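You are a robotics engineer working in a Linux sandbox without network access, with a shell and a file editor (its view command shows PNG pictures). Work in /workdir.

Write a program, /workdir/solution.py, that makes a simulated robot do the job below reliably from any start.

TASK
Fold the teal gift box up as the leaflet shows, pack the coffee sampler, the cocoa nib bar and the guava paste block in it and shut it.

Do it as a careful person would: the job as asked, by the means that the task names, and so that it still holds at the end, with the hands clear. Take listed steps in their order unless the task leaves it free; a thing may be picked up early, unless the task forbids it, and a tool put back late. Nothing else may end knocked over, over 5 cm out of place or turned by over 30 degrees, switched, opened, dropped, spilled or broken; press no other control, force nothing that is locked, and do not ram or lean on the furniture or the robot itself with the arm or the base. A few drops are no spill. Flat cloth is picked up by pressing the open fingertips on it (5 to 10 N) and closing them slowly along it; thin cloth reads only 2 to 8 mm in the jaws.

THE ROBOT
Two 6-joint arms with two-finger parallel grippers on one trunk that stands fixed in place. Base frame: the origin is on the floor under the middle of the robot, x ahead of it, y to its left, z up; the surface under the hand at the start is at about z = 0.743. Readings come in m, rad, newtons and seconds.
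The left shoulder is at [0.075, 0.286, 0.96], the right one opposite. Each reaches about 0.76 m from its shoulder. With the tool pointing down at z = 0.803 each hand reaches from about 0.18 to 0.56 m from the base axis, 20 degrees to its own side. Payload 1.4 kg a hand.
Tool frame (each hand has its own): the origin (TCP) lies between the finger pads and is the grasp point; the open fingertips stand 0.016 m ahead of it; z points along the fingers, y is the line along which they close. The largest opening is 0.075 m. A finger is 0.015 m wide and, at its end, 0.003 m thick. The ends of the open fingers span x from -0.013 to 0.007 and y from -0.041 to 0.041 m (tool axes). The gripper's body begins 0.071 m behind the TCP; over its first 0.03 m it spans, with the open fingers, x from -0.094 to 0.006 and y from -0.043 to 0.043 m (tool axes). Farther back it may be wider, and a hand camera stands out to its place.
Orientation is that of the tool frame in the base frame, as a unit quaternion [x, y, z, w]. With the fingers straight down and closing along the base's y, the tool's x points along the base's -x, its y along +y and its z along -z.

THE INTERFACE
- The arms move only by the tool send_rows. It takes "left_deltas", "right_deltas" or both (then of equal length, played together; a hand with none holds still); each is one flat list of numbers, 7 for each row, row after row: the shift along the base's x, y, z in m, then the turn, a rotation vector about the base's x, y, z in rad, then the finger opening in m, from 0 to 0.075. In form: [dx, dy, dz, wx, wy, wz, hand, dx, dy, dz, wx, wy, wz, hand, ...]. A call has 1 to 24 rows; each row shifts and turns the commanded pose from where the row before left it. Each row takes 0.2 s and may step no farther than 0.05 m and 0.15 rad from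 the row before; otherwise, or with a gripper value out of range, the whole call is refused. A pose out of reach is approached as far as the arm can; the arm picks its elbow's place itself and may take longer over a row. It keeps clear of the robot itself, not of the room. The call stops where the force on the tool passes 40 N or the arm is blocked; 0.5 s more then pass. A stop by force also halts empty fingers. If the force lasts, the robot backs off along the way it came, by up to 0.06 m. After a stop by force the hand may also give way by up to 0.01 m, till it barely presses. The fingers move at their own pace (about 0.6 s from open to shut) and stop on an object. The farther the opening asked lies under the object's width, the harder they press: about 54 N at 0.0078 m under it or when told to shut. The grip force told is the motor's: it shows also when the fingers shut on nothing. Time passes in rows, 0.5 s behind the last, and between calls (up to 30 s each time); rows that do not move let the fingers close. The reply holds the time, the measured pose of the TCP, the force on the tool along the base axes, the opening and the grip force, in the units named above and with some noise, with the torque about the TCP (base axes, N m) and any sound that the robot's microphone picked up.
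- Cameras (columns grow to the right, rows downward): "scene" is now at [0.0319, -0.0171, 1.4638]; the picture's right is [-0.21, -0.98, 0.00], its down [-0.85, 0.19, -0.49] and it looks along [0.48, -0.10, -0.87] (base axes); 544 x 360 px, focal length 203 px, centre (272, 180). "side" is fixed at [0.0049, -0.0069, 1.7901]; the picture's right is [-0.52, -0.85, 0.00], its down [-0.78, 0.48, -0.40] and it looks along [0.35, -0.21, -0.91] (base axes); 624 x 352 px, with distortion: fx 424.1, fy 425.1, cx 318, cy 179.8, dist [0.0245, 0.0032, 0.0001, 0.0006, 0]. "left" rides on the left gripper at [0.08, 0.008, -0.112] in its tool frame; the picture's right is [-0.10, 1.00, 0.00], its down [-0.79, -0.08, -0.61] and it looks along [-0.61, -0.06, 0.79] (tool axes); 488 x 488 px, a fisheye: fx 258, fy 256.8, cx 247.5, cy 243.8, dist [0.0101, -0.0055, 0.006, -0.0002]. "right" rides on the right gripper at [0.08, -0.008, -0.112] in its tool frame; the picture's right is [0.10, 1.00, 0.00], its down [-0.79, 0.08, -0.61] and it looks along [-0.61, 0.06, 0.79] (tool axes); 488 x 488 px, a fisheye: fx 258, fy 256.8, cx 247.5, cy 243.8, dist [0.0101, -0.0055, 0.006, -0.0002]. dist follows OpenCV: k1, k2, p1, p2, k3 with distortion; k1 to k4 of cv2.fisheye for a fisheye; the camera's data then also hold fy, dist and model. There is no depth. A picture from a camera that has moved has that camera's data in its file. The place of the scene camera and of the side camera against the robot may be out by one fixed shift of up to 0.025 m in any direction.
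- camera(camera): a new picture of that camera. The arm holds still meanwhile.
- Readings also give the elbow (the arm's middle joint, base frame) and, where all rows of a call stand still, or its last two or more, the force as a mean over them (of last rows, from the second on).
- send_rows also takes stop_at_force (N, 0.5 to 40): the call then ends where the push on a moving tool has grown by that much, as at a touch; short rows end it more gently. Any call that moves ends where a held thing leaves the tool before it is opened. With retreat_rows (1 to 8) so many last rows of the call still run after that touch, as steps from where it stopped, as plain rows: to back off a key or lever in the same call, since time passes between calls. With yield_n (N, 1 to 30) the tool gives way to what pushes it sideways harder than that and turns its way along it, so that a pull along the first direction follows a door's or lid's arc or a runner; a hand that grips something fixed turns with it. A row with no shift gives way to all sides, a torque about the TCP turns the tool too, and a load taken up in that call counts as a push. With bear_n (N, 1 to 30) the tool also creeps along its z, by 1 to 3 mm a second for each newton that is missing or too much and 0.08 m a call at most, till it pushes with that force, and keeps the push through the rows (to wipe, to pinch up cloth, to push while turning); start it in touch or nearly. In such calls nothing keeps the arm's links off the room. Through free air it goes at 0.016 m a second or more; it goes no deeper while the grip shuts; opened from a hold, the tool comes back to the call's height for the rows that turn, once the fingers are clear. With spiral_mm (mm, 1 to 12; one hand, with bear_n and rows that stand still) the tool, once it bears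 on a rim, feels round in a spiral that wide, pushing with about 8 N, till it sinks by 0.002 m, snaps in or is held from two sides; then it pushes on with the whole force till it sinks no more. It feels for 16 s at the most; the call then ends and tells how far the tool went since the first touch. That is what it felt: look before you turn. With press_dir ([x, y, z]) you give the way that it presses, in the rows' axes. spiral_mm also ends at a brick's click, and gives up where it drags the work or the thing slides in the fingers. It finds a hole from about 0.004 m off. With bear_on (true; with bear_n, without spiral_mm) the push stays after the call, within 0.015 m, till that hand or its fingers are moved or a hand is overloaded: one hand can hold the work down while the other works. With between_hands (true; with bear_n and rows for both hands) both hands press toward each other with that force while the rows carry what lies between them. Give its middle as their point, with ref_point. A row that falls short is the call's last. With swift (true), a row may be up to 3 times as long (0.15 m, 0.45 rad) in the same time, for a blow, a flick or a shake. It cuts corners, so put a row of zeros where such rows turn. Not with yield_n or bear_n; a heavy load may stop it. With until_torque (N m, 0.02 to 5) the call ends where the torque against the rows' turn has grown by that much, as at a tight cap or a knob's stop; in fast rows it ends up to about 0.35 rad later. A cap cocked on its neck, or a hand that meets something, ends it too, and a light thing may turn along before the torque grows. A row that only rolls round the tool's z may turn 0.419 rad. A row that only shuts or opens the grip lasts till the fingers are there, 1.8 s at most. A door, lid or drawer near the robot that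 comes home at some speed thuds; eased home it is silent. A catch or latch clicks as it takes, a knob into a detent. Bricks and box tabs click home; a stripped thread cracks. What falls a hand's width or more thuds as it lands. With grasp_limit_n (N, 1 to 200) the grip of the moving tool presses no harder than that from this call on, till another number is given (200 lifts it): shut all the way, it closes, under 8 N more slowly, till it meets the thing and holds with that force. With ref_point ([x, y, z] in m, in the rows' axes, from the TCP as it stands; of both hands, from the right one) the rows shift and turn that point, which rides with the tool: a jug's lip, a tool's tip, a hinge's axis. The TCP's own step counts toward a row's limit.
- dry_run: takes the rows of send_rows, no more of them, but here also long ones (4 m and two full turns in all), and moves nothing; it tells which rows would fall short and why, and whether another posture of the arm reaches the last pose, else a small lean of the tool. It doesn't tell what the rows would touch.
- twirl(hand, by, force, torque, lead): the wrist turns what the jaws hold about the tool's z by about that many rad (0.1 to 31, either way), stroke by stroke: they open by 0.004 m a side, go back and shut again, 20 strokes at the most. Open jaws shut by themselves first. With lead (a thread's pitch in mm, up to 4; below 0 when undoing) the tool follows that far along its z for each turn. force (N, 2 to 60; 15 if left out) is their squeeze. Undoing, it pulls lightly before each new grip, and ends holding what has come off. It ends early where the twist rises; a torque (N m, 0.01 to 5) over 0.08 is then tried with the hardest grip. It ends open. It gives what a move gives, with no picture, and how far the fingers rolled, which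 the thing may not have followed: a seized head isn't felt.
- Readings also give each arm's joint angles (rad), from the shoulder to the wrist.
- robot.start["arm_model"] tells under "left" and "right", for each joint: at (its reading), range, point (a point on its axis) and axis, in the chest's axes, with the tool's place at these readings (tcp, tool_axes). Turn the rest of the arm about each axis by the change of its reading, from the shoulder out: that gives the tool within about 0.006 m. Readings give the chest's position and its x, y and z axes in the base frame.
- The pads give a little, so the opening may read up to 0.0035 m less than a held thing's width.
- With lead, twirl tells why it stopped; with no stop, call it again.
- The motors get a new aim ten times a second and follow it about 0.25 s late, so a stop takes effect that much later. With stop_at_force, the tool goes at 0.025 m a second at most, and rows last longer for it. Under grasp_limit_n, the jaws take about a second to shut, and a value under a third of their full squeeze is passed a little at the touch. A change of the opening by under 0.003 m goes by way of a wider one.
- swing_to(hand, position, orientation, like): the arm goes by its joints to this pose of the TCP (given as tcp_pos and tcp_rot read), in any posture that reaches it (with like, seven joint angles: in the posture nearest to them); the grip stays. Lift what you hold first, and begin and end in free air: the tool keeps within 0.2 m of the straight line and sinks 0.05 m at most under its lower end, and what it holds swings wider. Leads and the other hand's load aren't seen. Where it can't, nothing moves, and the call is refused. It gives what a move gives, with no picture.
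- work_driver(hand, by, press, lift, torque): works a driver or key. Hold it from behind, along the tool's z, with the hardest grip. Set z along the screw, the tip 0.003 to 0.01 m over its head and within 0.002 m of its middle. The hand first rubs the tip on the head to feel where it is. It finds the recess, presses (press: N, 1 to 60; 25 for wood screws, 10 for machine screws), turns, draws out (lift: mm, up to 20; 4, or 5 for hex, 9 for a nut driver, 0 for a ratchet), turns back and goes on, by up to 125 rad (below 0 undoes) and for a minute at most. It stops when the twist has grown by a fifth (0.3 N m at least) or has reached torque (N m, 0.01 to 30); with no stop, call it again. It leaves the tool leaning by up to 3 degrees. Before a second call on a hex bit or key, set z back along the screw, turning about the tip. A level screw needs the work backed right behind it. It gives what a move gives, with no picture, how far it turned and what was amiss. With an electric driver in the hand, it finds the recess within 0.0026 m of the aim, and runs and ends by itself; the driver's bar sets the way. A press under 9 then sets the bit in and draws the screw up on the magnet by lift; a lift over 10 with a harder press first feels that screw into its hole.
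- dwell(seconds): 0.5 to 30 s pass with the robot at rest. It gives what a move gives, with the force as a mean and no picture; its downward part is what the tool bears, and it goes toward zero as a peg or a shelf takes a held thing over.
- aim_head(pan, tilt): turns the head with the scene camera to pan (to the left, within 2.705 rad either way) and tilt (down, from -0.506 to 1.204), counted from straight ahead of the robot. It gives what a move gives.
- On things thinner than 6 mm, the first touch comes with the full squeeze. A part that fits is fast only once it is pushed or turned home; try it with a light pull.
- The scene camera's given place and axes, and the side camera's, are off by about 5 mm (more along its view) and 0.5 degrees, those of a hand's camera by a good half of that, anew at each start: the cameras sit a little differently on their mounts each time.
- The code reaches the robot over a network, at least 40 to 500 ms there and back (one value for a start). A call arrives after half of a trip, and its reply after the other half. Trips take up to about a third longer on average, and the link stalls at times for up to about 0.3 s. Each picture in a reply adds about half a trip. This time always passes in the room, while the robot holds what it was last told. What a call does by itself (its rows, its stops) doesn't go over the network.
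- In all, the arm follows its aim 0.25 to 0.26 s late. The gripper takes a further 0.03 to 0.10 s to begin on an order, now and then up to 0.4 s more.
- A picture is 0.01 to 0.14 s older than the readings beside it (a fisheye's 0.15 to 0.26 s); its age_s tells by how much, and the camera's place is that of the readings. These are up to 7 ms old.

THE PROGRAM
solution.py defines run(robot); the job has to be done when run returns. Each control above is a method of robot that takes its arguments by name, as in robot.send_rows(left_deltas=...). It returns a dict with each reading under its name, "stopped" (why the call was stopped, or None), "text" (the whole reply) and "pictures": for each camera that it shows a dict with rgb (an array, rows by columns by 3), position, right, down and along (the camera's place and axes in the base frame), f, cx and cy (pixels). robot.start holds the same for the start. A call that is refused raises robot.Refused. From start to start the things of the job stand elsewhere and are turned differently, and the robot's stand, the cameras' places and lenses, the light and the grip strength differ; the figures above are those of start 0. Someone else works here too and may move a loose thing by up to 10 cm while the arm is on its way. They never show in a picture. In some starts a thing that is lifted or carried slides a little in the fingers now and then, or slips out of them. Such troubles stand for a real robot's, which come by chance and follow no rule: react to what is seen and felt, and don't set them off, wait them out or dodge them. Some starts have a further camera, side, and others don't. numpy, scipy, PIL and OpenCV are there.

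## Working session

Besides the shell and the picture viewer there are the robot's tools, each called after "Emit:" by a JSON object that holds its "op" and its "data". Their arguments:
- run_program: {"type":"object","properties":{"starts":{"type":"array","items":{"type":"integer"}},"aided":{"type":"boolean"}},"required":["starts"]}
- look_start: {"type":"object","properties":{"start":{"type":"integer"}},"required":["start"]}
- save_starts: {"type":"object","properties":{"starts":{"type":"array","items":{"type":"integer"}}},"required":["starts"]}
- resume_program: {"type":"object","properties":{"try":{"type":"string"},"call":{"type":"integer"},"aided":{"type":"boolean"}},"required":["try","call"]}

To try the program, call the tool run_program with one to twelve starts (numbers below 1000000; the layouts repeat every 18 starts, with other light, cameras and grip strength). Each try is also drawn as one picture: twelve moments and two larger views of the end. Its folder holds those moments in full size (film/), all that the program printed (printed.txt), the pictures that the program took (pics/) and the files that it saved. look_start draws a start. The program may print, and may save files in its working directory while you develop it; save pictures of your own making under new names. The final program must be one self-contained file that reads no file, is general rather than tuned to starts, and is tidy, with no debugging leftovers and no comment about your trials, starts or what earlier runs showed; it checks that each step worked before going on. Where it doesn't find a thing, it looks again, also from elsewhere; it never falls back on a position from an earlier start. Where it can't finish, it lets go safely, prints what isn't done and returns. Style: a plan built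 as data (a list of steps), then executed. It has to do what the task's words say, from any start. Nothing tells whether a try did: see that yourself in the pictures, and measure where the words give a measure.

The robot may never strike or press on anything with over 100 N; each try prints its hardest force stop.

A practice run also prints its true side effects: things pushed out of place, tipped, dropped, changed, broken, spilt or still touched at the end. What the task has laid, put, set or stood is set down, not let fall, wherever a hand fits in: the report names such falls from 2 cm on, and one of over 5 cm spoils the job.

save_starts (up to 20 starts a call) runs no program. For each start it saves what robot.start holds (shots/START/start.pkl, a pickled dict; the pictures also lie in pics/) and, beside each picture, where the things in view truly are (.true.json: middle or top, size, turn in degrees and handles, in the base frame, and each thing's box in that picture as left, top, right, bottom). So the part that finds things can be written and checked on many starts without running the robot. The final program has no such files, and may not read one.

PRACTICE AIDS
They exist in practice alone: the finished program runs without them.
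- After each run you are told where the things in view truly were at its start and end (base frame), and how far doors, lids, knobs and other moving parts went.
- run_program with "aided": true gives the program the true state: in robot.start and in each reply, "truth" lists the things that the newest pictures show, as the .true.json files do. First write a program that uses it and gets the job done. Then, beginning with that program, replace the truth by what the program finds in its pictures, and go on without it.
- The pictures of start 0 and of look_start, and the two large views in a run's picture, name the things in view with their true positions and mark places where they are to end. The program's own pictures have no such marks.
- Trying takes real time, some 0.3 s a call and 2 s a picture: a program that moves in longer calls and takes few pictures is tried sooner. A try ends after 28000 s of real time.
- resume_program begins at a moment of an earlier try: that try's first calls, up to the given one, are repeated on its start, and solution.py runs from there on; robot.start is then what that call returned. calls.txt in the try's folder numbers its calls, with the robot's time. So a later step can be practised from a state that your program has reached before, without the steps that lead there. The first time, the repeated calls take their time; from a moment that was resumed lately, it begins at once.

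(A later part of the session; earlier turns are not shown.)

Emit:
{"op": "run_program", "data": {"starts": [90,91,94,95,96,97,99,102,104,105,106,107], "aided": true}}

```text
start 90: the program ran to its end; ended at 1743 s after 850 calls; force stops 1, the hardest at 40 N; side effects: none; picture: runs/076_start90/film.png
truly, at the start (base frame, m): teal gift box middle [0.292, -0.061, 0.744], turned -117.0 degrees; coffee sampler middle [0.227, 0.172, 0.753], turned 57.0 degrees; teal gift box inside top [0.295, -0.063, 0.746], turned -117.0 degrees; cocoa nib bar middle [0.474, 0.234, 0.751], turned -112.0 degrees; guava paste block middle [0.447, -0.566, 0.751], turned -110.0 degrees; teal gift box left front ear middle [0.265, 0.09, 0.744], turned to -0.0 degrees (shut 90.0, open 0.0); teal gift box left wall top middle [0.368, 0.088, 0.744], turned to 0.0 degrees (shut 90.0, open 0.0); teal gift box left outer wall middle [0.352, 0.056, 0.744], turned to 0.0 degrees (shut 90.0, open 0.0); teal gift box left inner wall middle [0.384, 0.119, 0.744], turned to 0.0 degrees (shut 90.0, open 0.0); teal gift box left back ear middle [0.43, 0.006, 0.744], turned to 0.0 degrees (shut 90.0, open 0.0); teal gift box front wall middle [0.208, -0.018, 0.744], turned to 0.0 degrees (shut 90.0, open 0.0); teal gift box right back ear middle [0.318, -0.212, 0.744], turned to 0.0 degrees (shut 90.0, open 0.0); teal gift box right lid wing middle [0.408, -0.245, 0.744], turned to 0.0 degrees (shut 90.0, open 0.0); teal gift box right outer wall middle [0.232, -0.177, 0.744], turned to 0.0 degrees (shut 90.0, open 0.0); teal gift box right wall top middle [0.216, -0.209, 0.744], turned to 0.0 degrees (shut 90.0, open 0.0); teal gift box right inner wall middle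 [0.2, -0.241, 0.744], turned to 0.0 degrees (shut 90.0, open 0.0)
truly, at the end (base frame, m): teal gift box middle [0.374, 0.012, 0.744], turned -87.0 degrees; coffee sampler middle [0.378, 0.065, 0.756], turned 93.0 degrees; teal gift box inside top [0.378, 0.012, 0.746], turned -87.0 degrees; guava paste block middle [0.386, -0.043, 0.754], turned -90.0 degrees; teal gift box left wall top middle [0.369, 0.107, 0.809], turned to 90.8 degrees (shut 90.0, open 0.0); teal gift box right wall top middle [0.38, -0.083, 0.81], turned to 79.2 degrees (shut 90.0, open 0.0); teal gift box left outer wall middle [0.369, 0.11, 0.777], turned to 89.6 degrees (shut 90.0, open 0.0); teal gift box left front ear middle [0.333, 0.104, 0.777], turned to 89.6 degrees (shut 90.0, open 0.0); teal gift box left inner wall middle [0.369, 0.103, 0.777], turned to 88.6 degrees (shut 90.0, open 0.0); teal gift box left lid wing middle [0.37, 0.098, 0.783], turned to 91.3 degrees (shut 90.0, open 0.0); teal gift box left back ear middle [0.402, 0.108, 0.775], turned to 89.6 degrees (shut 90.0, open 0.0); teal gift box right front ear middle [0.344, -0.085, 0.777], turned to 89.6 degrees (shut 90.0, open 0.0); teal gift box right outer wall middle [0.38, -0.087, 0.777], turned to 89.7 degrees (shut 90.0, open 0.0); teal gift box right inner wall middle [0.38, -0.08, 0.779], turned to 100.0 degrees (shut 90.0, open 0.0); teal gift box right lid wing middle [0.38, -0.075, 0.783], turned to 90.5 degrees (shut 90.0, open 0.0); teal gift box right back ear middle [0.413, -0.082, 0.775], turned to 89.6 degrees (shut 90.0, open 0.0)
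truly, parts that move: teal gift box left front ear turns from 90 (shut) to 0 (open) degrees: -0 at the start, -17.4 to 166.6 on the way, 89.6 at the end; teal gift box left wall top turns from 90 (shut) to 0 (open) degrees: 0 at the start, -1.3 to 98 on the way, 90.8 at the end; teal gift box left outer wall turns from 90 (shut) to 0 (open) degrees: 0 at the start, -0.1 to 90.5 on the way, 89.6 at the end; teal gift box left inner wall turns from 90 (shut) to 0 (open) degrees: 0 at the start, 0 to 110.6 on the way, 88.6 at the end; teal gift box left back ear turns from 90 (shut) to 0 (open) degrees: 0 at the start, -4.2 to 153.2 on the way, 89.6 at the end; teal gift box front wall turns from 90 (shut) to 0 (open) degrees: 0 at the start, 0 to 144.1 on the way, 86.6 at the end; teal gift box right back ear turns from 90 (shut) to 0 (open) degrees: 0 at the start, -3.2 to 153.6 on the way, 89.6 at the end; teal gift box right lid wing turns from 90 (shut) to 0 (open) degrees: 0 at the start, -1.5 to 152.6 on the way, 90.5 at the end

start 91: the program ran to its end; ended at 1639 s after 844 calls; force stops 0; side effects: none; picture: runs/076_start91/film.png
truly, at the start (base frame, m): teal gift box middle [0.248, 0.086, 0.744], turned -88.0 degrees; coffee sampler middle [0.475, 0.316, 0.753], turned 89.0 degrees; teal gift box inside top [0.252, 0.086, 0.746], turned -88.0 degrees; cocoa nib bar middle [0.464, 0.45, 0.751], turned -178.0 degrees; guava paste block middle [0.45, -0.203, 0.751], turned 27.0 degrees; teal gift box left inner wall middle [0.241, 0.288, 0.744], turned to 0.0 degrees (shut 90.0, open 0.0); teal gift box left wall top middle [0.242, 0.253, 0.744], turned to 0.0 degrees (shut 90.0, open 0.0); teal gift box left outer wall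 middle [0.244, 0.217, 0.744], turned to 0.0 degrees (shut 90.0, open 0.0); teal gift box left back ear middle [0.337, 0.211, 0.744], turned to 0.0 degrees (shut 90.0, open 0.0); teal gift box right outer wall middle [0.253, -0.045, 0.744], turned to 0.0 degrees (shut 90.0, open 0.0); teal gift box right wall top middle [0.254, -0.081, 0.744], turned to 0.0 degrees (shut 90.0, open 0.0); teal gift box right back ear middle [0.345, -0.033, 0.744], turned to 0.0 degrees (shut 90.0, open 0.0); teal gift box right inner wall middle [0.255, -0.116, 0.744], turned to 0.0 degrees (shut 90.0, open 0.0); teal gift box left front ear middle [0.151, 0.205, 0.744], turned to -0.0 degrees (shut 90.0, open 0.0); teal gift box right front ear middle [0.16, -0.04, 0.744], turned to -0.0 degrees (shut 90.0, open 0.0); teal gift box left lid wing middle [0.431, 0.203, 0.744], turned to 0.0 degrees (shut 90.0, open 0.0)
truly, at the end (base frame, m): teal gift box middle [0.392, 0.005, 0.744], turned -89.0 degrees; coffee sampler middle [0.4, 0.055, 0.756], turned 91.0 degrees; teal gift box inside top [0.396, 0.005, 0.746], turned -89.0 degrees; cocoa nib bar middle [0.397, 0.006, 0.754], turned 87.0 degrees; guava paste block middle [0.398, -0.05, 0.754], turned 88.0 degrees; teal gift box left wall top middle [0.391, 0.1, 0.81], turned to 89.6 degrees (shut 90.0, open 0.0); teal gift box right wall top middle [0.393, -0.09, 0.81], turned to 90.2 degrees (shut 90.0, open 0.0); teal gift box left outer wall middle [0.391, 0.104, 0.777], turned to 89.6 degrees (shut 90.0, open 0.0); teal gift box left front ear middle [0.354, 0.1, 0.778], turned to 89.5 degrees (shut 90.0, open 0.0); teal gift box left inner wall middle [0.391, 0.096, 0.778], turned to 89.7 degrees (shut 90.0, open 0.0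); teal gift box left lid wing middle [0.391, 0.092, 0.783], turned to 89.6 degrees (shut 90.0, open 0.0); teal gift box right outer wall middle [0.393, -0.094, 0.777], turned to 89.6 degrees (shut 90.0, open 0.0); teal gift box left back ear middle [0.424, 0.1, 0.775], turned to 89.6 degrees (shut 90.0, open 0.0); teal gift box right front ear middle [0.356, -0.091, 0.778], turned to 89.6 degrees (shut 90.0, open 0.0); teal gift box right inner wall middle [0.393, -0.086, 0.777], turned to 89.2 degrees (shut 90.0, open 0.0); teal gift box right lid wing middle [0.393, -0.082, 0.783], turned to 89.1 degrees (shut 90.0, open 0.0)
truly, parts that move: teal gift box left inner wall turns from 90 (shut) to 0 (open) degrees: 0 at the start, -0.1 to 111.7 on the way, 89.7 at the end; teal gift box left wall top turns from 90 (shut) to 0 (open) degrees: 0 at the start, -0.6 to 97.9 on the way, 89.6 at the end; teal gift box left outer wall turns from 90 (shut) to 0 (open) degrees: 0 at the start, -0.1 to 90.5 on the way, 89.6 at the end; teal gift box left back ear turns from 90 (shut) to 0 (open) degrees: 0 at the start, -2.5 to 152.4 on the way, 89.6 at the end; teal gift box right outer wall turns from 90 (shut) to 0 (open) degrees: 0 at the start, -2.7 to 90.8 on the way, 89.6 at the end; teal gift box right wall top turns from 90 (shut) to 0 (open) degrees: 0 at the start, -0.7 to 98 on the way, 90.2 at the end; teal gift box right back ear turns from 90 (shut) to 0 (open) degrees: 0 at the start, -2.1 to 152.2 on the way, 89.6 at the end; teal gift box right inner wall turns from 90 (shut) to 0 (open) degrees: 0 at the start, -0.2 to 110.8 on the way, 89.2 at the end

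start 94: the program ran to its end; ended at 1624 s after 800 calls; force stops 2, the hardest at 40 N; side effects: none; picture: runs/076_start94/film.png
truly, at the start (base frame, m): teal gift box middle [0.388, -0.04, 0.744], turned -82.0 degrees; coffee sampler middle [0.506, 0.228, 0.753], turned -143.0 degrees; teal gift box inside top [0.392, -0.039, 0.746], turned -82.0 degrees; cocoa nib bar middle [0.626, 0.323, 0.751], turned -95.0 degrees; guava paste block middle [0.291, -0.434, 0.751], turned -54.0 degrees; teal gift box front wall middle [0.295, -0.052, 0.744], turned to 0.0 degrees (shut 90.0, open 0.0); teal gift box right front ear middle [0.313, -0.174, 0.744], turned to -0.0 degrees (shut 90.0, open 0.0); teal gift box right outer wall middle [0.406, -0.169, 0.744], turned to -0.0 degrees (shut 90.0, open 0.0); teal gift box right wall top middle [0.411, -0.205, 0.744], turned to 0.0 degrees (shut 90.0, open 0.0); teal gift box right inner wall middle [0.416, -0.24, 0.744], turned to 0.0 degrees (shut 90.0, open 0.0); teal gift box left front ear middle [0.28, 0.069, 0.744], turned to -0.0 degrees (shut 90.0, open 0.0); teal gift box back wall middle [0.482, -0.026, 0.744], turned to -0.0 degrees (shut 90.0, open 0.0); teal gift box right back ear middle [0.497, -0.148, 0.744], turned to 0.0 degrees (shut 90.0, open 0.0); teal gift box left outer wall middle [0.37, 0.09, 0.745], turned to 0.0 degrees (shut 90.0, open 0.0); teal gift box left wall top middle [0.365, 0.126, 0.745], turned to 0.0 degrees (shut 90.0, open 0.0); teal gift box left back ear middle [0.463, 0.095, 0.744], turned to 0.0 degrees (shut 90.0, open 0.0)
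truly, at the end (base frame, m): teal gift box middle [0.369, 0.002, 0.744], turned -89.0 degrees; coffee sampler middle [0.376, 0.05, 0.756], turned -86.0 degrees; teal gift box inside top [0.373, 0.002, 0.746], turned -89.0 degrees; cocoa nib bar middle [0.378, 0.002, 0.754], turned -92.0 degrees; guava paste block middle [0.384, -0.057, 0.754], turned -93.0 degrees; teal gift box left wall top middle [0.367, 0.097, 0.81], turned to 82.5 degrees (shut 90.0, open 0.0); teal gift box right wall top middle [0.371, -0.094, 0.809], turned to 90.4 degrees (shut 90.0, open 0.0); teal gift box left outer wall middle [0.367, 0.1, 0.777], turned to 89.6 degrees (shut 90.0, open 0.0); teal gift box left front ear middle [0.33, 0.096, 0.778], turned to 89.5 degrees (shut 90.0, open 0.0); teal gift box left inner wall middle [0.367, 0.093, 0.778], turned to 96.8 degrees (shut 90.0, open 0.0); teal gift box left lid wing middle [0.368, 0.088, 0.783], turned to 90.6 degrees (shut 90.0, open 0.0); teal gift box left back ear middle [0.4, 0.098, 0.775], turned to 89.6 degrees (shut 90.0, open 0.0); teal gift box right outer wall middle [0.371, -0.097, 0.777], turned to 89.6 degrees (shut 90.0, open 0.0); teal gift box right front ear middle [0.335, -0.094, 0.778], turned to 89.5 degrees (shut 90.0, open 0.0); teal gift box right inner wall middle [0.371, -0.09, 0.777], turned to 88.9 degrees (shut 90.0, open 0.0); teal gift box right lid wing middle [0.372, -0.085, 0.783], turned to 90.7 degrees (shut 90.0, open 0.0)
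truly, parts that move: teal gift box front wall turns from 90 (shut) to 0 (open) degrees: 0 at the start, 0 to 144.4 on the way, 85.6 at the end; teal gift box right front ear turns from 90 (shut) to 0 (open) degrees: -0 at the start, -18.1 to 168.3 on the way, 89.5 at the end; teal gift box right outer wall turns from 90 (shut) to 0 (open) degrees: -0 at the start, -0.1 to 90.4 on the way, 89.6 at the end; teal gift box right wall top turns from 90 (shut) to 0 (open) degrees: 0 at the start, -1 to 97.9 on the way, 90.4 at the end; teal gift box right inner wall turns from 90 (shut) to 0 (open) degrees: 0 at the start, 0 to 110 on the way, 88.9 at the end; teal gift box left front ear turns from 90 (shut) to 0 (open) degrees: -0 at the start, -18.1 to 172 on the way, 89.5 at the end; teal gift box back wall turns from 90 (shut) to 0 (open) degrees: -0 at the start, -0 to 91.2 on the way, 91.2 at the end; teal gift box right back ear turns from 90 (shut) to 0 (open) degrees: 0 at the start, -5.8 to 150.9 on the way, 89.5 at the end

start 95: the program ran to its end; ended at 1587 s after 830 calls; force stops 2, the hardest at 40 N; side effects: none; picture: runs/076_start95/film.png
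truly, at the start (base frame, m): teal gift box middle [0.333, -0.039, 0.744], turned -77.0 degrees; coffee sampler middle [0.297, 0.297, 0.753], turned 82.0 degrees; teal gift box inside top [0.337, -0.038, 0.746], turned -77.0 degrees; cocoa nib bar middle [0.559, 0.209, 0.751], turned 137.0 degrees; guava paste block middle [0.296, -0.336, 0.751], turned 175.0 degrees; teal gift box front wall middle [0.242, -0.06, 0.744], turned to 0.0 degrees (shut 90.0, open 0.0); teal gift box left inner wall middle [0.286, 0.158, 0.744], turned to 0.0 degrees (shut 90.0, open 0.0); teal gift box left wall top middle [0.294, 0.124, 0.744], turned to 0.0 degrees (shut 90.0, open 0.0); teal gift box left outer wall middle [0.303, 0.089, 0.744], turned to 0.0 degrees (shut 90.0, open 0.0); teal gift box right front ear middle [0.272, -0.179, 0.744], turned to -0.0 degrees (shut 90.0, open 0.0); teal gift box left back ear middle [0.395, 0.102, 0.744], turned to 0.0 degrees (shut 90.0, open 0.0); teal gift box right outer wall middle [0.364, -0.166, 0.744], turned to 0.0 degrees (shut 90.0, open 0.0); teal gift box left front ear middle [0.214, 0.059, 0.744], turned to -0.0 degrees (shut 90.0, open 0.0); teal gift box right wall top middle [0.372, -0.201, 0.744], turned to 0.0 degrees (shut 90.0, open 0.0); teal gift box back wall middle [0.425, -0.017, 0.744], turned to -0.0 degrees (shut 90.0, open 0.0); teal gift box right inner wall middle [0.38, -0.235, 0.744], turned to 0.0 degrees (shut 90.0, open 0.0)
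truly, at the end (base frame, m): teal gift box middle [0.368, 0.006, 0.744], turned -88.0 degrees; coffee sampler middle [0.371, 0.059, 0.756], turned 91.0 degrees; teal gift box inside top [0.372, 0.006, 0.746], turned -88.0 degrees; cocoa nib bar middle [0.375, 0.012, 0.754], turned 87.0 degrees; guava paste block middle [0.379, -0.049, 0.754], turned -93.0 degrees; teal gift box left wall top middle [0.364, 0.101, 0.81], turned to 90.4 degrees (shut 90.0, open 0.0); teal gift box right wall top middle [0.371, -0.09, 0.81], turned to 83.6 degrees (shut 90.0, open 0.0); teal gift box left outer wall middle [0.364, 0.104, 0.777], turned to 89.6 degrees (shut 90.0, open 0.0); teal gift box left front ear middle [0.329, 0.099, 0.777], turned to 89.5 degrees (shut 90.0, open 0.0); teal gift box left inner wall middle [0.365, 0.097, 0.777], turned to 89.0 degrees (shut 90.0, open 0.0); teal gift box left lid wing middle [0.365, 0.092, 0.783], turned to 90.4 degrees (shut 90.0, open 0.0); teal gift box left back ear middle [0.398, 0.102, 0.775], turned to 89.6 degrees (shut 90.0, open 0.0); teal gift box right outer wall middle [0.371, -0.093, 0.777], turned to 89.6 degrees (shut 90.0, open 0.0); teal gift box right front ear middle [0.335, -0.091, 0.777], turned to 89.6 degrees (shut 90.0, open 0.0); teal gift box right inner wall middle [0.371, -0.086, 0.778], turned to 95.7 degrees (shut 90.0, open 0.0); teal gift box right lid wing middle [0.371, -0.082, 0.783], turned to 89.4 degrees (shut 90.0, open 0.0)
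truly, parts that move: teal gift box front wall turns from 90 (shut) to 0 (open) degrees: 0 at the start, 0 to 143.6 on the way, 86.9 at the end; teal gift box left inner wall turns from 90 (shut) to 0 (open) degrees: 0 at the start, -0.2 to 110.3 on the way, 89 at the end; teal gift box left wall top turns from 90 (shut) to 0 (open) degrees: 0 at the start, -1.2 to 98 on the way, 90.4 at the end; teal gift box left outer wall turns from 90 (shut) to 0 (open) degrees: 0 at the start, -0.1 to 90.4 on the way, 89.6 at the end; teal gift box right front ear turns from 90 (shut) to 0 (open) degrees: -0 at the start, -16 to 172 on the way, 89.6 at the end; teal gift box left back ear turns from 90 (shut) to 0 (open) degrees: 0 at the start, -3.4 to 151.6 on the way, 89.6 at the end; teal gift box right outer wall turns from 90 (shut) to 0 (open) degrees: 0 at the start, -0.9 to 90.5 on the way, 89.6 at the end; teal gift box left front ear turns from 90 (shut) to 0 (open) degrees: -0 at the start, -16 to 165.7 on the way, 89.5 at the end

start 96: the program ran to its end; ended at 2229 s after 998 calls; force stops 2, the hardest at 40 N; side effects: none; picture: runs/076_start96/film.png
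truly, at the start (base frame, m): teal gift box middle [0.444, 0.065, 0.744], turned -103.0 degrees; coffee sampler middle [0.434, 0.482, 0.753], turned 49.0 degrees; teal gift box inside top [0.448, 0.065, 0.746], turned -103.0 degrees; cocoa nib bar middle [0.66, 0.333, 0.751], turned 67.0 degrees; guava paste block middle [0.334, -0.274, 0.751], turned 5.0 degrees; teal gift box right front ear middle [0.327, -0.034, 0.744], turned to -0.0 degrees (shut 90.0, open 0.0); teal gift box front wall middle [0.353, 0.086, 0.744], turned to 0.0 degrees (shut 90.0, open 0.0); teal gift box right outer wall middle [0.416, -0.062, 0.744], turned to 0.0 degrees (shut 90.0, open 0.0); teal gift box right wall top middle [0.408, -0.097, 0.744], turned to 0.0 degrees (shut 90.0, open 0.0); teal gift box right inner wall middle [0.4, -0.132, 0.744], turned to 0.0 degrees (shut 90.0, open 0.0); teal gift box left front ear middle [0.38, 0.205, 0.744], turned to -0.0 degrees (shut 90.0, open 0.0); teal gift box right back ear middle [0.508, -0.074, 0.744], turned to 0.0 degrees (shut 90.0, open 0.0); teal gift box left outer wall middle [0.473, 0.193, 0.744], turned to 0.0 degrees (shut 90.0, open 0.0); teal gift box left wall top middle [0.48, 0.228, 0.744], turned to 0.0 degrees (shut 90.0, open 0.0); teal gift box back wall middle [0.536, 0.045, 0.744], turned to -0.0 degrees (shut 90.0, open 0.0); teal gift box left inner wall middle [0.488, 0.263, 0.744], turned to 0.0 degrees (shut 90.0, open 0.0)
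truly, at the end (base frame, m): teal gift box middle [0.37, 0.014, 0.744], turned -86.0 degrees; cocoa nib bar middle [0.382, 0.018, 0.754], turned 85.0 degrees; guava paste block middle [0.377, -0.037, 0.754], turned -90.0 degrees; teal gift box left wall top middle [0.363, 0.109, 0.81], turned to 89.6 degrees (shut 90.0, open 0.0); teal gift box right wall top middle [0.376, -0.081, 0.81], turned to 88.2 degrees (shut 90.0, open 0.0); teal gift box left outer wall middle [0.363, 0.112, 0.777], turned to 89.6 degrees (shut 90.0, open 0.0); teal gift box left front ear middle [0.327, 0.106, 0.777], turned to 89.6 degrees (shut 90.0, open 0.0); teal gift box left inner wall middle [0.364, 0.105, 0.778], turned to 89.8 degrees (shut 90.0, open 0.0); teal gift box left lid wing middle [0.364, 0.101, 0.783], turned to 89.1 degrees (shut 90.0, open 0.0); teal gift box left back ear middle [0.397, 0.111, 0.775], turned to 89.6 degrees (shut 90.0, open 0.0); teal gift box right front ear middle [0.34, -0.083, 0.777], turned to 89.6 degrees (shut 90.0, open 0.0); teal gift box right outer wall middle [0.377, -0.084, 0.777], turned to 89.6 degrees (shut 90.0, open 0.0); teal gift box right inner wall middle [0.376, -0.077, 0.778], turned to 91.2 degrees (shut 90.0, open 0.0); teal gift box right lid wing middle [0.376, -0.073, 0.783], turned to 90.5 degrees (shut 90.0, open 0.0); teal gift box right back ear middle [0.41, -0.079, 0.775], turned to 89.6 degrees (shut 90.0, open 0.0); teal gift box lid middle [0.37, 0.014, 0.807], turned to 91.0 degrees (shut 90.0, open 0.0)
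truly, parts that move: teal gift box right front ear turns from 90 (shut) to 0 (open) degrees: -0 at the start, -4.3 to 172 on the way, 89.6 at the end; teal gift box front wall turns from 90 (shut) to 0 (open) degrees: 0 at the start, 0 to 130 on the way, 86.3 at the end; teal gift box right outer wall turns from 90 (shut) to 0 (open) degrees: 0 at the start, -2.6 to 90.5 on the way, 89.6 at the end; teal gift box right wall top turns from 90 (shut) to 0 (open) degrees: 0 at the start, -1.1 to 90.5 on the way, 88.2 at the end; teal gift box right inner wall turns from 90 (shut) to 0 (open) degrees: 0 at the start, 0 to 123 on the way, 91.2 at the end; teal gift box left front ear turns from 90 (shut) to 0 (open) degrees: -0 at the start, -4.6 to 171.7 on the way, 89.6 at the end; teal gift box right back ear turns from 90 (shut) to 0 (open) degrees: 0 at the start, -8.1 to 157.6 on the way, 89.6 at the end; teal gift box left outer wall turns from 90 (shut) to 0 (open) degrees: 0 at the start, -0.1 to 90.4 on the way, 89.6 at the end

start 97: the program ran to its end; ended at 1657 s after 844 calls; force stops 1, the hardest at 40 N; side effects: none; picture: runs/076_start97/film.png
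truly, at the start (base frame, m): teal gift box middle [0.328, -0.13, 0.744], turned -41.0 degrees; coffee sampler middle [0.276, 0.164, 0.753], turned 15.0 degrees; teal gift box inside top [0.331, -0.127, 0.746], turned -41.0 degrees; cocoa nib bar middle [0.376, 0.218, 0.751], turned -130.0 degrees; guava paste block middle [0.316, -0.403, 0.751], turned -129.0 degrees; teal gift box front wall middle [0.267, -0.201, 0.744], turned to 0.0 degrees (shut 90.0, open 0.0); teal gift box right front ear middle [0.36, -0.28, 0.744], turned to -0.0 degrees (shut 90.0, open 0.0); teal gift box right outer wall middle [0.427, -0.216, 0.744], turned to 0.0 degrees (shut 90.0, open 0.0); teal gift box right wall top middle [0.454, -0.239, 0.744], turned to 0.0 degrees (shut 90.0, open 0.0); teal gift box right inner wall middle [0.481, -0.262, 0.744], turned to 0.0 degrees (shut 90.0, open 0.0); teal gift box back wall middle [0.39, -0.059, 0.744], turned to -0.0 degrees (shut 90.0, open 0.0); teal gift box right back ear middle [0.481, -0.14, 0.744], turned to 0.0 degrees (shut 90.0, open 0.0); teal gift box left back ear middle [0.296, 0.02, 0.744], turned to 0.0 degrees (shut 90.0, open 0.0); teal gift box left front ear middle [0.175, -0.12, 0.744], turned to -0.0 degrees (shut 90.0, open 0.0); teal gift box left lid wing middle [0.366, 0.085, 0.744], turned to 0.0 degrees (shut 90.0, open 0.0); teal gift box left wall top middle [0.202, -0.021, 0.744], turned to 0.0 degrees (shut 90.0, open 0.0)
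truly, at the end (base frame, m): teal gift box middle [0.379, 0.009, 0.744], turned -89.0 degrees; coffee sampler middle [0.384, 0.062, 0.756], turned 90.0 degrees; teal gift box inside top [0.383, 0.009, 0.746], turned -89.0 degrees; cocoa nib bar middle [0.385, 0.011, 0.754], turned -96.0 degrees; guava paste block middle [0.386, -0.045, 0.754], turned -90.0 degrees; teal gift box left wall top middle [0.377, 0.104, 0.809], turned to 91.1 degrees (shut 90.0, open 0.0); teal gift box left outer wall middle [0.377, 0.107, 0.777], turned to 89.6 degrees (shut 90.0, open 0.0); teal gift box right wall top middle [0.38, -0.086, 0.81], turned to 81.4 degrees (shut 90.0, open 0.0); teal gift box left front ear middle [0.341, 0.104, 0.778], turned to 89.5 degrees (shut 90.0, open 0.0); teal gift box left inner wall middle [0.377, 0.1, 0.777], turned to 88.3 degrees (shut 90.0, open 0.0); teal gift box left lid wing middle [0.378, 0.096, 0.783], turned to 90.5 degrees (shut 90.0, open 0.0); teal gift box left back ear middle [0.41, 0.105, 0.775], turned to 89.6 degrees (shut 90.0, open 0.0); teal gift box right outer wall middle [0.38, -0.09, 0.777], turned to 89.6 degrees (shut 90.0, open 0.0); teal gift box right front ear middle [0.344, -0.087, 0.778], turned to 89.6 degrees (shut 90.0, open 0.0); teal gift box right inner wall middle [0.38, -0.082, 0.779], turned to 97.9 degrees (shut 90.0, open 0.0); teal gift box right lid wing middle [0.38, -0.077, 0.783], turned to 91.5 degrees (shut 90.0, open 0.0)
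truly, parts that move: teal gift box front wall turns from 90 (shut) to 0 (open) degrees: 0 at the start, 0 to 143.7 on the way, 85.9 at the end; teal gift box right front ear turns from 90 (shut) to 0 (open) degrees: -0 at the start, -16.4 to 172 on the way, 89.6 at the end; teal gift box right outer wall turns from 90 (shut) to 0 (open) degrees: 0 at the start, -0.2 to 90.4 on the way, 89.6 at the end; teal gift box right wall top turns from 90 (shut) to 0 (open) degrees: 0 at the start, -0.6 to 82.7 on the way, 81.4 at the end; teal gift box right inner wall turns from 90 (shut) to 0 (open) degrees: 0 at the start, -0.5 to 111.5 on the way, 97.9 at the end; teal gift box back wall turns from 90 (shut) to 0 (open) degrees: -0 at the start, -0 to 91.2 on the way, 91.2 at the end; teal gift box right back ear turns from 90 (shut) to 0 (open) degrees: 0 at the start, -3.1 to 156 on the way, 89.6 at the end; teal gift box left back ear turns from 90 (shut) to 0 (open) degrees: 0 at the start, -3.4 to 151.1 on the way, 89.6 at the end

start 99: the program ran to its end; ended at 1475 s after 784 calls; force stops 0; side effects: none; picture: runs/076_start99/film.png
truly, at the start (base frame, m): teal gift box middle [0.366, -0.004, 0.744], turned -89.0 degrees; coffee sampler middle [0.4, 0.327, 0.753], turned 143.0 degrees; teal gift box inside top [0.37, -0.004, 0.746], turned -89.0 degrees; cocoa nib bar middle [0.624, 0.332, 0.751], turned 88.0 degrees; guava paste block middle [0.538, -0.268, 0.751], turned -2.0 degrees; teal gift box left inner wall middle [0.363, 0.198, 0.744], turned to 0.0 degrees (shut 90.0, open 0.0); teal gift box left wall top middle [0.364, 0.163, 0.744], turned to 0.0 degrees (shut 90.0, open 0.0); teal gift box left outer wall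 middle [0.364, 0.127, 0.744], turned to 0.0 degrees (shut 90.0, open 0.0); teal gift box left front ear middle [0.272, 0.117, 0.744], turned to -0.0 degrees (shut 90.0, open 0.0); teal gift box left back ear middle [0.457, 0.12, 0.744], turned to 0.0 degrees (shut 90.0, open 0.0); teal gift box front wall middle [0.273, -0.006, 0.744], turned to 0.0 degrees (shut 90.0, open 0.0); teal gift box left lid wing middle [0.552, 0.11, 0.744], turned to 0.0 degrees (shut 90.0, open 0.0); teal gift box back wall middle [0.461, -0.002, 0.744], turned to -0.0 degrees (shut 90.0, open 0.0); teal gift box lid middle [0.553, -0.001, 0.744], turned to -0.0 degrees (shut 90.0, open 0.0); teal gift box right inner wall middle [0.37, -0.206, 0.744], turned to 0.0 degrees (shut 90.0, open 0.0); teal gift box right wall top middle [0.369, -0.171, 0.744], turned to 0.0 degrees (shut 90.0, open 0.0)
truly, at the end (base frame, m): teal gift box middle [0.387, 0.016, 0.744], turned -84.0 degrees; coffee sampler middle [0.387, 0.071, 0.756], turned 94.0 degrees; teal gift box inside top [0.391, 0.016, 0.746], turned -84.0 degrees; cocoa nib bar middle [0.392, 0.018, 0.754], turned 93.0 degrees; guava paste block middle [0.402, -0.036, 0.754], turned -86.0 degrees; teal gift box left wall top middle [0.377, 0.11, 0.81], turned to 90.0 degrees (shut 90.0, open 0.0); teal gift box left outer wall middle [0.377, 0.114, 0.777], turned to 89.6 degrees (shut 90.0, open 0.0); teal gift box left inner wall middle [0.378, 0.107, 0.778], turned to 89.4 degrees (shut 90.0, open 0.0); teal gift box left lid wing middle [0.378, 0.103, 0.783], turned to 89.1 degrees (shut 90.0, open 0.0); teal gift box left back ear middle [0.41, 0.114, 0.775], turned to 89.6 degrees (shut 90.0, open 0.0); teal gift box left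 front ear middle [0.342, 0.107, 0.777], turned to 89.5 degrees (shut 90.0, open 0.0); teal gift box right wall top middle [0.396, -0.079, 0.81], turned to 90.0 degrees (shut 90.0, open 0.0); teal gift box right front ear middle [0.361, -0.082, 0.777], turned to 89.5 degrees (shut 90.0, open 0.0); teal gift box right outer wall middle [0.396, -0.082, 0.777], turned to 89.6 degrees (shut 90.0, open 0.0); teal gift box right inner wall middle [0.396, -0.075, 0.778], turned to 89.4 degrees (shut 90.0, open 0.0); teal gift box right lid wing middle [0.396, -0.071, 0.783], turned to 89.1 degrees (shut 90.0, open 0.0)
truly, parts that move: teal gift box left inner wall turns from 90 (shut) to 0 (open) degrees: 0 at the start, -0.4 to 111.1 on the way, 89.4 at the end; teal gift box left wall top turns from 90 (shut) to 0 (open) degrees: 0 at the start, -1.2 to 97.7 on the way, 90 at the end; teal gift box left outer wall turns from 90 (shut) to 0 (open) degrees: 0 at the start, -0.1 to 90.5 on the way, 89.6 at the end; teal gift box left front ear turns from 90 (shut) to 0 (open) degrees: -0 at the start, -14.2 to 164.9 on the way, 89.5 at the end; teal gift box left back ear turns from 90 (shut) to 0 (open) degrees: 0 at the start, -3.4 to 150.1 on the way, 89.6 at the end; teal gift box front wall turns from 90 (shut) to 0 (open) degrees: 0 at the start, 0 to 143 on the way, 87.2 at the end; teal gift box left lid wing turns from 90 (shut) to 0 (open) degrees: 0 at the start, -2.4 to 152.1 on the way, 89.1 at the end; teal gift box back wall turns from 90 (shut) to 0 (open) degrees: -0 at the start, -0 to 91.2 on the way, 91.2 at the end

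start 102: the program ran to its end; ended at 1790 s after 844 calls; force stops 0; side effects: none; picture: runs/076_start102/film.png
truly, at the start (base frame, m): teal gift box middle [0.356, 0.123, 0.744], turned -124.0 degrees; coffee sampler middle [0.235, 0.32, 0.753], turned 31.0 degrees; teal gift box inside top [0.359, 0.121, 0.746], turned -124.0 degrees; cocoa nib bar middle [0.405, 0.344, 0.751], turned -47.0 degrees; guava paste block middle [0.434, -0.264, 0.751], turned 62.0 degrees; teal gift box right outer wall middle [0.283, 0.014, 0.744], turned to 0.0 degrees (shut 90.0, open 0.0); teal gift box right wall top middle [0.263, -0.015, 0.744], turned to 0.0 degrees (shut 90.0, open 0.0); teal gift box right inner wall middle [0.244, -0.045, 0.744], turned to 0.0 degrees (shut 90.0, open 0.0); teal gift box right front ear middle [0.211, 0.073, 0.744], turned to -0.0 degrees (shut 90.0, open 0.0); teal gift box right back ear middle [0.365, -0.03, 0.744], turned to 0.0 degrees (shut 90.0, open 0.0); teal gift box left front ear middle [0.347, 0.277, 0.744], turned to -0.0 degrees (shut 90.0, open 0.0); teal gift box left outer wall middle [0.429, 0.232, 0.744], turned to 0.0 degrees (shut 90.0, open 0.0); teal gift box front wall middle [0.278, 0.175, 0.744], turned to 0.0 degrees (shut 90.0, open 0.0); teal gift box left wall top middle [0.448, 0.262, 0.744], turned to 0.0 degrees (shut 90.0, open 0.0); teal gift box back wall middle [0.434, 0.071, 0.744], turned to -0.0 degrees (shut 90.0, open 0.0); teal gift box left inner wall middle [0.468, 0.292, 0.744], turned to 0.0 degrees (shut 90.0, open 0.0)
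truly, at the end (base frame, m): teal gift box middle [0.384, 0.0, 0.744], turned -89.0 degrees; coffee sampler middle [0.387, 0.052, 0.756], turned 93.0 degrees; cocoa nib bar middle [0.39, 0.003, 0.754], turned -94.0 degrees; guava paste block middle [0.39, -0.053, 0.754], turned 88.0 degrees; teal gift box left wall top middle [0.382, 0.095, 0.81], turned to 89.9 degrees (shut 90.0, open 0.0); teal gift box right wall top middle [0.386, -0.096, 0.81], turned to 86.9 degrees (shut 90.0, open 0.0); teal gift box left outer wall middle [0.382, 0.098, 0.777], turned to 89.6 degrees (shut 90.0, open 0.0); teal gift box left front ear middle [0.348, 0.094, 0.776], turned to 89.6 degrees (shut 90.0, open 0.0); teal gift box right outer wall middle [0.386, -0.099, 0.777], turned to 89.6 degrees (shut 90.0, open 0.0); teal gift box right front ear middle [0.351, -0.096, 0.776], turned to 89.5 degrees (shut 90.0, open 0.0); teal gift box left inner wall middle [0.382, 0.091, 0.778], turned to 89.5 degrees (shut 90.0, open 0.0); teal gift box left lid wing middle [0.383, 0.086, 0.783], turned to 92.0 degrees (shut 90.0, open 0.0); teal gift box right inner wall middle [0.385, -0.092, 0.778], turned to 92.5 degrees (shut 90.0, open 0.0); teal gift box left back ear middle [0.415, 0.095, 0.775], turned to 89.6 degrees (shut 90.0, open 0.0); teal gift box right lid wing middle [0.386, -0.086, 0.783], turned to 92.0 degrees (shut 90.0, open 0.0); teal gift box lid middle [0.384, 0.0, 0.807], turned to 91.1 degrees (shut 90.0, open 0.0)
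truly, parts that move: teal gift box right outer wall turns from 90 (shut) to 0 (open) degrees: 0 at the start, -0.3 to 90.6 on the way, 89.6 at the end; teal gift box right wall top turns from 90 (shut) to 0 (open) degrees: 0 at the start, -0.6 to 88.5 on the way, 86.9 at the end; teal gift box right inner wall turns from 90 (shut) to 0 (open) degrees: 0 at the start, -0.7 to 109.9 on the way, 92.5 at the end; teal gift box right front ear turns from 90 (shut) to 0 (open) degrees: -0 at the start, -16 to 171 on the way, 89.5 at the end; teal gift box right back ear turns from 90 (shut) to 0 (open) degrees: 0 at the start, -2.5 to 159.2 on the way, 89.5 at the end; teal gift box left front ear turns from 90 (shut) to 0 (open) degrees: -0 at the start, -16 to 172 on the way, 89.6 at the end; teal gift box left outer wall turns from 90 (shut) to 0 (open) degrees: 0 at the start, -0.1 to 90.6 on the way, 89.6 at the end; teal gift box front wall turns from 90 (shut) to 0 (open) degrees: 0 at the start, 0 to 143.6 on the way, 89.2 at the end

start 104: the program ran to its end; ended at 1632 s after 924 calls; force stops 0; side effects: none; picture: runs/076_start104/film.png
truly, at the start (base frame, m): teal gift box middle [0.488, 0.061, 0.744], turned 73.0 degrees; coffee sampler middle [0.232, 0.424, 0.753], turned 39.0 degrees; teal gift box inside top [0.484, 0.063, 0.746], turned 73.0 degrees; cocoa nib bar middle [0.242, 0.301, 0.751], turned 61.0 degrees; guava paste block middle [0.39, -0.302, 0.751], turned -29.0 degrees; teal gift box right lid wing middle [0.341, 0.222, 0.744], turned to 0.0 degrees (shut 90.0, open 0.0); teal gift box left lid wing middle [0.277, 0.009, 0.744], turned to 0.0 degrees (shut 90.0, open 0.0); teal gift box left back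 ear middle [0.364, -0.029, 0.744], turned to 0.0 degrees (shut 90.0, open 0.0); teal gift box lid middle [0.309, 0.115, 0.744], turned to -0.0 degrees (shut 90.0, open 0.0); teal gift box right back ear middle [0.434, 0.205, 0.744], turned to 0.0 degrees (shut 90.0, open 0.0); teal gift box tuck flap middle [0.224, 0.141, 0.744], turned to -0.0 degrees (shut 90.0, open 0.0); teal gift box back wall middle [0.398, 0.089, 0.744], turned to -0.0 degrees (shut 90.0, open 0.0); teal gift box left wall top middle [0.44, -0.098, 0.744], turned to 0.0 degrees (shut 90.0, open 0.0); teal gift box left inner wall middle [0.43, -0.132, 0.744], turned to 0.0 degrees (shut 90.0, open 0.0); teal gift box left outer wall middle [0.45, -0.064, 0.744], turned to 0.0 degrees (shut 90.0, open 0.0); teal gift box right outer wall middle [0.526, 0.187, 0.744], turned to 0.0 degrees (shut 90.0, open 0.0)
truly, at the end (base frame, m): teal gift box middle [0.379, 0.006, 0.744], turned -87.0 degrees; coffee sampler middle [0.389, 0.055, 0.756], turned 92.0 degrees; teal gift box inside top [0.383, 0.006, 0.746], turned -87.0 degrees; cocoa nib bar middle [0.391, 0.007, 0.754], turned 87.0 degrees; guava paste block middle [0.387, -0.048, 0.754], turned -91.0 degrees; teal gift box left wall top middle [0.374, 0.101, 0.809], turned to 90.5 degrees (shut 90.0, open 0.0); teal gift box right wall top middle [0.383, -0.089, 0.809], turned to 90.4 degrees (shut 90.0, open 0.0); teal gift box left outer wall middle [0.374, 0.104, 0.777], turned to 89.6 degrees (shut 90.0, open 0.0); teal gift box left front ear middle [0.339, 0.099, 0.777], turned to 89.5 degrees (shut 90.0, open 0.0); teal gift box left inner wall middle [0.375, 0.097, 0.777], turned to 88.9 degrees (shut 90.0, open 0.0); teal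 gift box left lid wing middle [0.375, 0.093, 0.783], turned to 89.8 degrees (shut 90.0, open 0.0); teal gift box left back ear middle [0.408, 0.102, 0.775], turned to 89.6 degrees (shut 90.0, open 0.0); teal gift box right outer wall middle [0.383, -0.093, 0.777], turned to 89.6 degrees (shut 90.0, open 0.0); teal gift box right front ear middle [0.347, -0.091, 0.777], turned to 89.5 degrees (shut 90.0, open 0.0); teal gift box right inner wall middle [0.383, -0.086, 0.777], turned to 89.0 degrees (shut 90.0, open 0.0); teal gift box right back ear middle [0.416, -0.088, 0.775], turned to 89.6 degrees (shut 90.0, open 0.0)
truly, parts that move: teal gift box right lid wing turns from 90 (shut) to 0 (open) degrees: 0 at the start, -1.5 to 155.5 on the way, 92.1 at the end; teal gift box left lid wing turns from 90 (shut) to 0 (open) degrees: 0 at the start, -0.7 to 156.9 on the way, 89.8 at the end; teal gift box left back ear turns from 90 (shut) to 0 (open) degrees: 0 at the start, -2.5 to 150.1 on the way, 89.6 at the end; teal gift box lid turns from 90 (shut) to 0 (open) degrees: -0 at the start, -1.4 to 91.1 on the way, 91 at the end; teal gift box right back ear turns from 90 (shut) to 0 (open) degrees: 0 at the start, -2.3 to 154.2 on the way, 89.6 at the end; teal gift box tuck flap turns from 90 (shut) to 0 (open) degrees: -0 at the start, -0 to 128.7 on the way, 88.5 at the end; teal gift box back wall turns from 90 (shut) to 0 (open) degrees: -0 at the start, -0 to 91.2 on the way, 91.2 at the end; teal gift box left wall top turns from 90 (shut) to 0 (open) degrees: 0 at the start, -0.9 to 98 on the way, 90.5 at the end

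start 105: the program ran to its end; ended at 1536 s after 838 calls; force stops 0; side effects: none; picture: runs/076_start105/film.png
truly, at the start (base frame, m): teal gift box middle [0.304, -0.134, 0.744], turned -95.0 degrees; coffee sampler middle [0.54, 0.139, 0.753], turned 22.0 degrees; teal gift box inside top [0.308, -0.134, 0.746], turned -95.0 degrees; cocoa nib bar middle [0.482, 0.284, 0.751], turned 160.0 degrees; guava paste block middle [0.285, -0.43, 0.751], turned -169.0 degrees; teal gift box left inner wall middle [0.321, 0.067, 0.744], turned to 0.0 degrees (shut 90.0, open 0.0); teal gift box left wall top middle [0.318, 0.032, 0.744], turned to 0.0 degrees (shut 90.0, open 0.0); teal gift box left outer wall middle [0.315, -0.004, 0.744], turned to 0.0 degrees (shut 90.0, open 0.0); teal gift box left back ear middle [0.406, -0.02, 0.744], turned to 0.0 degrees (shut 90.0, open 0.0); teal gift box left front ear middle [0.222, -0.004, 0.744], turned to -0.0 degrees (shut 90.0, open 0.0); teal gift box right outer wall middle [0.293, -0.265, 0.744], turned to 0.0 degrees (shut 90.0, open 0.0); teal gift box right back ear middle [0.386, -0.264, 0.744], turned to 0.0 degrees (shut 90.0, open 0.0); teal gift box back wall middle [0.398, -0.142, 0.744], turned to -0.0 degrees (shut 90.0, open 0.0); teal gift box right wall top middle [0.29, -0.3, 0.744], turned to 0.0 degrees (shut 90.0, open 0.0); teal gift box right inner wall middle [0.287, -0.336, 0.744], turned to 0.0 degrees (shut 90.0, open 0.0); teal gift box right front ear middle [0.202, -0.249, 0.744], turned to -0.0 degrees (shut 90.0, open 0.0)
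truly, at the end (base frame, m): teal gift box middle [0.386, 0.012, 0.744], turned -87.0 degrees; coffee sampler middle [0.391, 0.066, 0.756], turned 92.0 degrees; cocoa nib bar middle [0.389, 0.016, 0.754], turned 89.0 degrees; guava paste block middle [0.395, -0.042, 0.754], turned -90.0 degrees; teal gift box left wall top middle [0.382, 0.107, 0.81], turned to 90.4 degrees (shut 90.0, open 0.0); teal gift box right wall top middle [0.391, -0.083, 0.81], turned to 82.1 degrees (shut 90.0, open 0.0); teal gift box left outer wall middle [0.382, 0.11, 0.777], turned to 89.6 degrees (shut 90.0, open 0.0); teal gift box left front ear middle [0.346, 0.105, 0.777], turned to 89.5 degrees (shut 90.0, open 0.0); teal gift box left inner wall middle [0.382, 0.103, 0.777], turned to 89.0 degrees (shut 90.0, open 0.0); teal gift box left lid wing middle [0.382, 0.099, 0.783], turned to 89.5 degrees (shut 90.0, open 0.0); teal gift box left back ear middle [0.415, 0.109, 0.775], turned to 89.6 degrees (shut 90.0, open 0.0); teal gift box right outer wall middle [0.391, -0.086, 0.777], turned to 89.6 degrees (shut 90.0, open 0.0); teal gift box right front ear middle [0.355, -0.085, 0.777], turned to 89.5 degrees (shut 90.0, open 0.0); teal gift box right inner wall middle [0.391, -0.079, 0.778], turned to 97.2 degrees (shut 90.0, open 0.0); teal gift box right lid wing middle [0.391, -0.074, 0.783], turned to 91.4 degrees (shut 90.0, open 0.0); teal gift box right back ear middle [0.424, -0.081, 0.775], turned to 89.6 degrees (shut 90.0, open 0.0)
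truly, parts that move: teal gift box left inner wall turns from 90 (shut) to 0 (open) degrees: 0 at the start, -0.3 to 108.5 on the way, 89 at the end; teal gift box left wall top turns from 90 (shut) to 0 (open) degrees: 0 at the start, -1 to 98 on the way, 90.4 at the end; teal gift box left outer wall turns from 90 (shut) to 0 (open) degrees: 0 at the start, -0.1 to 90.5 on the way, 89.6 at the end; teal gift box left back ear turns from 90 (shut) to 0 (open) degrees: 0 at the start, -2.8 to 152.1 on the way, 89.6 at the end; teal gift box left front ear turns from 90 (shut) to 0 (open) degrees: -0 at the start, -18.5 to 171.6 on the way, 89.5 at the end; teal gift box right outer wall turns from 90 (shut) to 0 (open) degrees: 0 at the start, -0.7 to 90.5 on the way, 89.6 at the end; teal gift box right back ear turns from 90 (shut) to 0 (open) degrees: 0 at the start, -2 to 151.2 on the way, 89.6 at the end; teal gift box back wall turns from 90 (shut) to 0 (open) degrees: -0 at the start, -0 to 91.2 on the way, 91.2 at the end

start 106: the program ran to its end; ended at 2759 s after 1323 calls; force stops 0; side effects: none; picture: runs/076_start106/film.png
truly, at the start (base frame, m): teal gift box middle [0.42, -0.015, 0.744], turned -81.0 degrees; coffee sampler middle [0.477, 0.285, 0.753], turned -10.0 degrees; teal gift box inside top [0.424, -0.015, 0.746], turned -81.0 degrees; cocoa nib bar middle [0.613, 0.272, 0.751], turned -118.0 degrees; guava paste block middle [0.608, -0.264, 0.751], turned -167.0 degrees; teal gift box front wall middle [0.328, -0.03, 0.744], turned to 0.0 degrees (shut 90.0, open 0.0); teal gift box right front ear middle [0.348, -0.151, 0.744], turned to -0.0 degrees (shut 90.0, open 0.0); teal gift box right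 outer wall middle [0.441, -0.144, 0.744], turned to 0.0 degrees (shut 90.0, open 0.0); teal gift box right wall top middle [0.447, -0.18, 0.744], turned to 0.0 degrees (shut 90.0, open 0.0); teal gift box right inner wall middle [0.452, -0.215, 0.744], turned to 0.0 degrees (shut 90.0, open 0.0); teal gift box left front ear middle [0.309, 0.091, 0.744], turned to -0.0 degrees (shut 90.0, open 0.0); teal gift box back wall middle [0.513, 0.0, 0.744], turned to -0.0 degrees (shut 90.0, open 0.0); teal gift box right back ear middle [0.531, -0.121, 0.744], turned to 0.0 degrees (shut 90.0, open 0.0); teal gift box left outer wall middle [0.4, 0.114, 0.744], turned to 0.0 degrees (shut 90.0, open 0.0); teal gift box left wall top middle [0.394, 0.15, 0.744], turned to 0.0 degrees (shut 90.0, open 0.0); teal gift box left back ear middle [0.493, 0.12, 0.744], turned to 0.0 degrees (shut 90.0, open 0.0)
truly, at the end (base frame, m): teal gift box middle [0.334, -0.013, 0.806], turned -178.0 degrees; coffee sampler middle [0.382, -0.06, 0.756], turned -174.0 degrees; teal gift box inside top [0.334, -0.014, 0.802], turned -178.0 degrees; cocoa nib bar middle [0.322, -0.064, 0.754], turned -172.0 degrees; guava paste block middle [0.318, -0.132, 0.755], turned 92.0 degrees; teal gift box tuck flap middle [0.344, -0.226, 0.745], turned to 0.6 degrees (shut 90.0, open 0.0); teal gift box lid middle [0.34, -0.137, 0.745], turned to -0.0 degrees (shut 90.0, open 0.0); teal gift box right lid wing middle [0.229, -0.143, 0.744], turned to 0.1 degrees (shut 90.0, open 0.0); teal gift box front wall middle [0.336, -0.045, 0.867], turned to 91.2 degrees (shut 90.0, open 0.0); teal gift box left lid wing middle [0.451, -0.133, 0.745], turned to 0.9 degrees (shut 90.0, open 0.0); teal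 gift box right wall top middle [0.242, -0.082, 0.806], turned to 87.8 degrees (shut 90.0, open 0.0); teal gift box left front ear middle [0.431, -0.04, 0.839], turned to 89.6 degrees (shut 90.0, open 0.0); teal gift box left wall top middle [0.432, -0.074, 0.806], turned to 90.1 degrees (shut 90.0, open 0.0); teal gift box left inner wall middle [0.427, -0.042, 0.806], turned to 89.2 degrees (shut 90.0, open 0.0); teal gift box left outer wall middle [0.434, -0.041, 0.806], turned to 89.6 degrees (shut 90.0, open 0.0); teal gift box right inner wall middle [0.245, -0.05, 0.806], turned to 91.5 degrees (shut 90.0, open 0.0)
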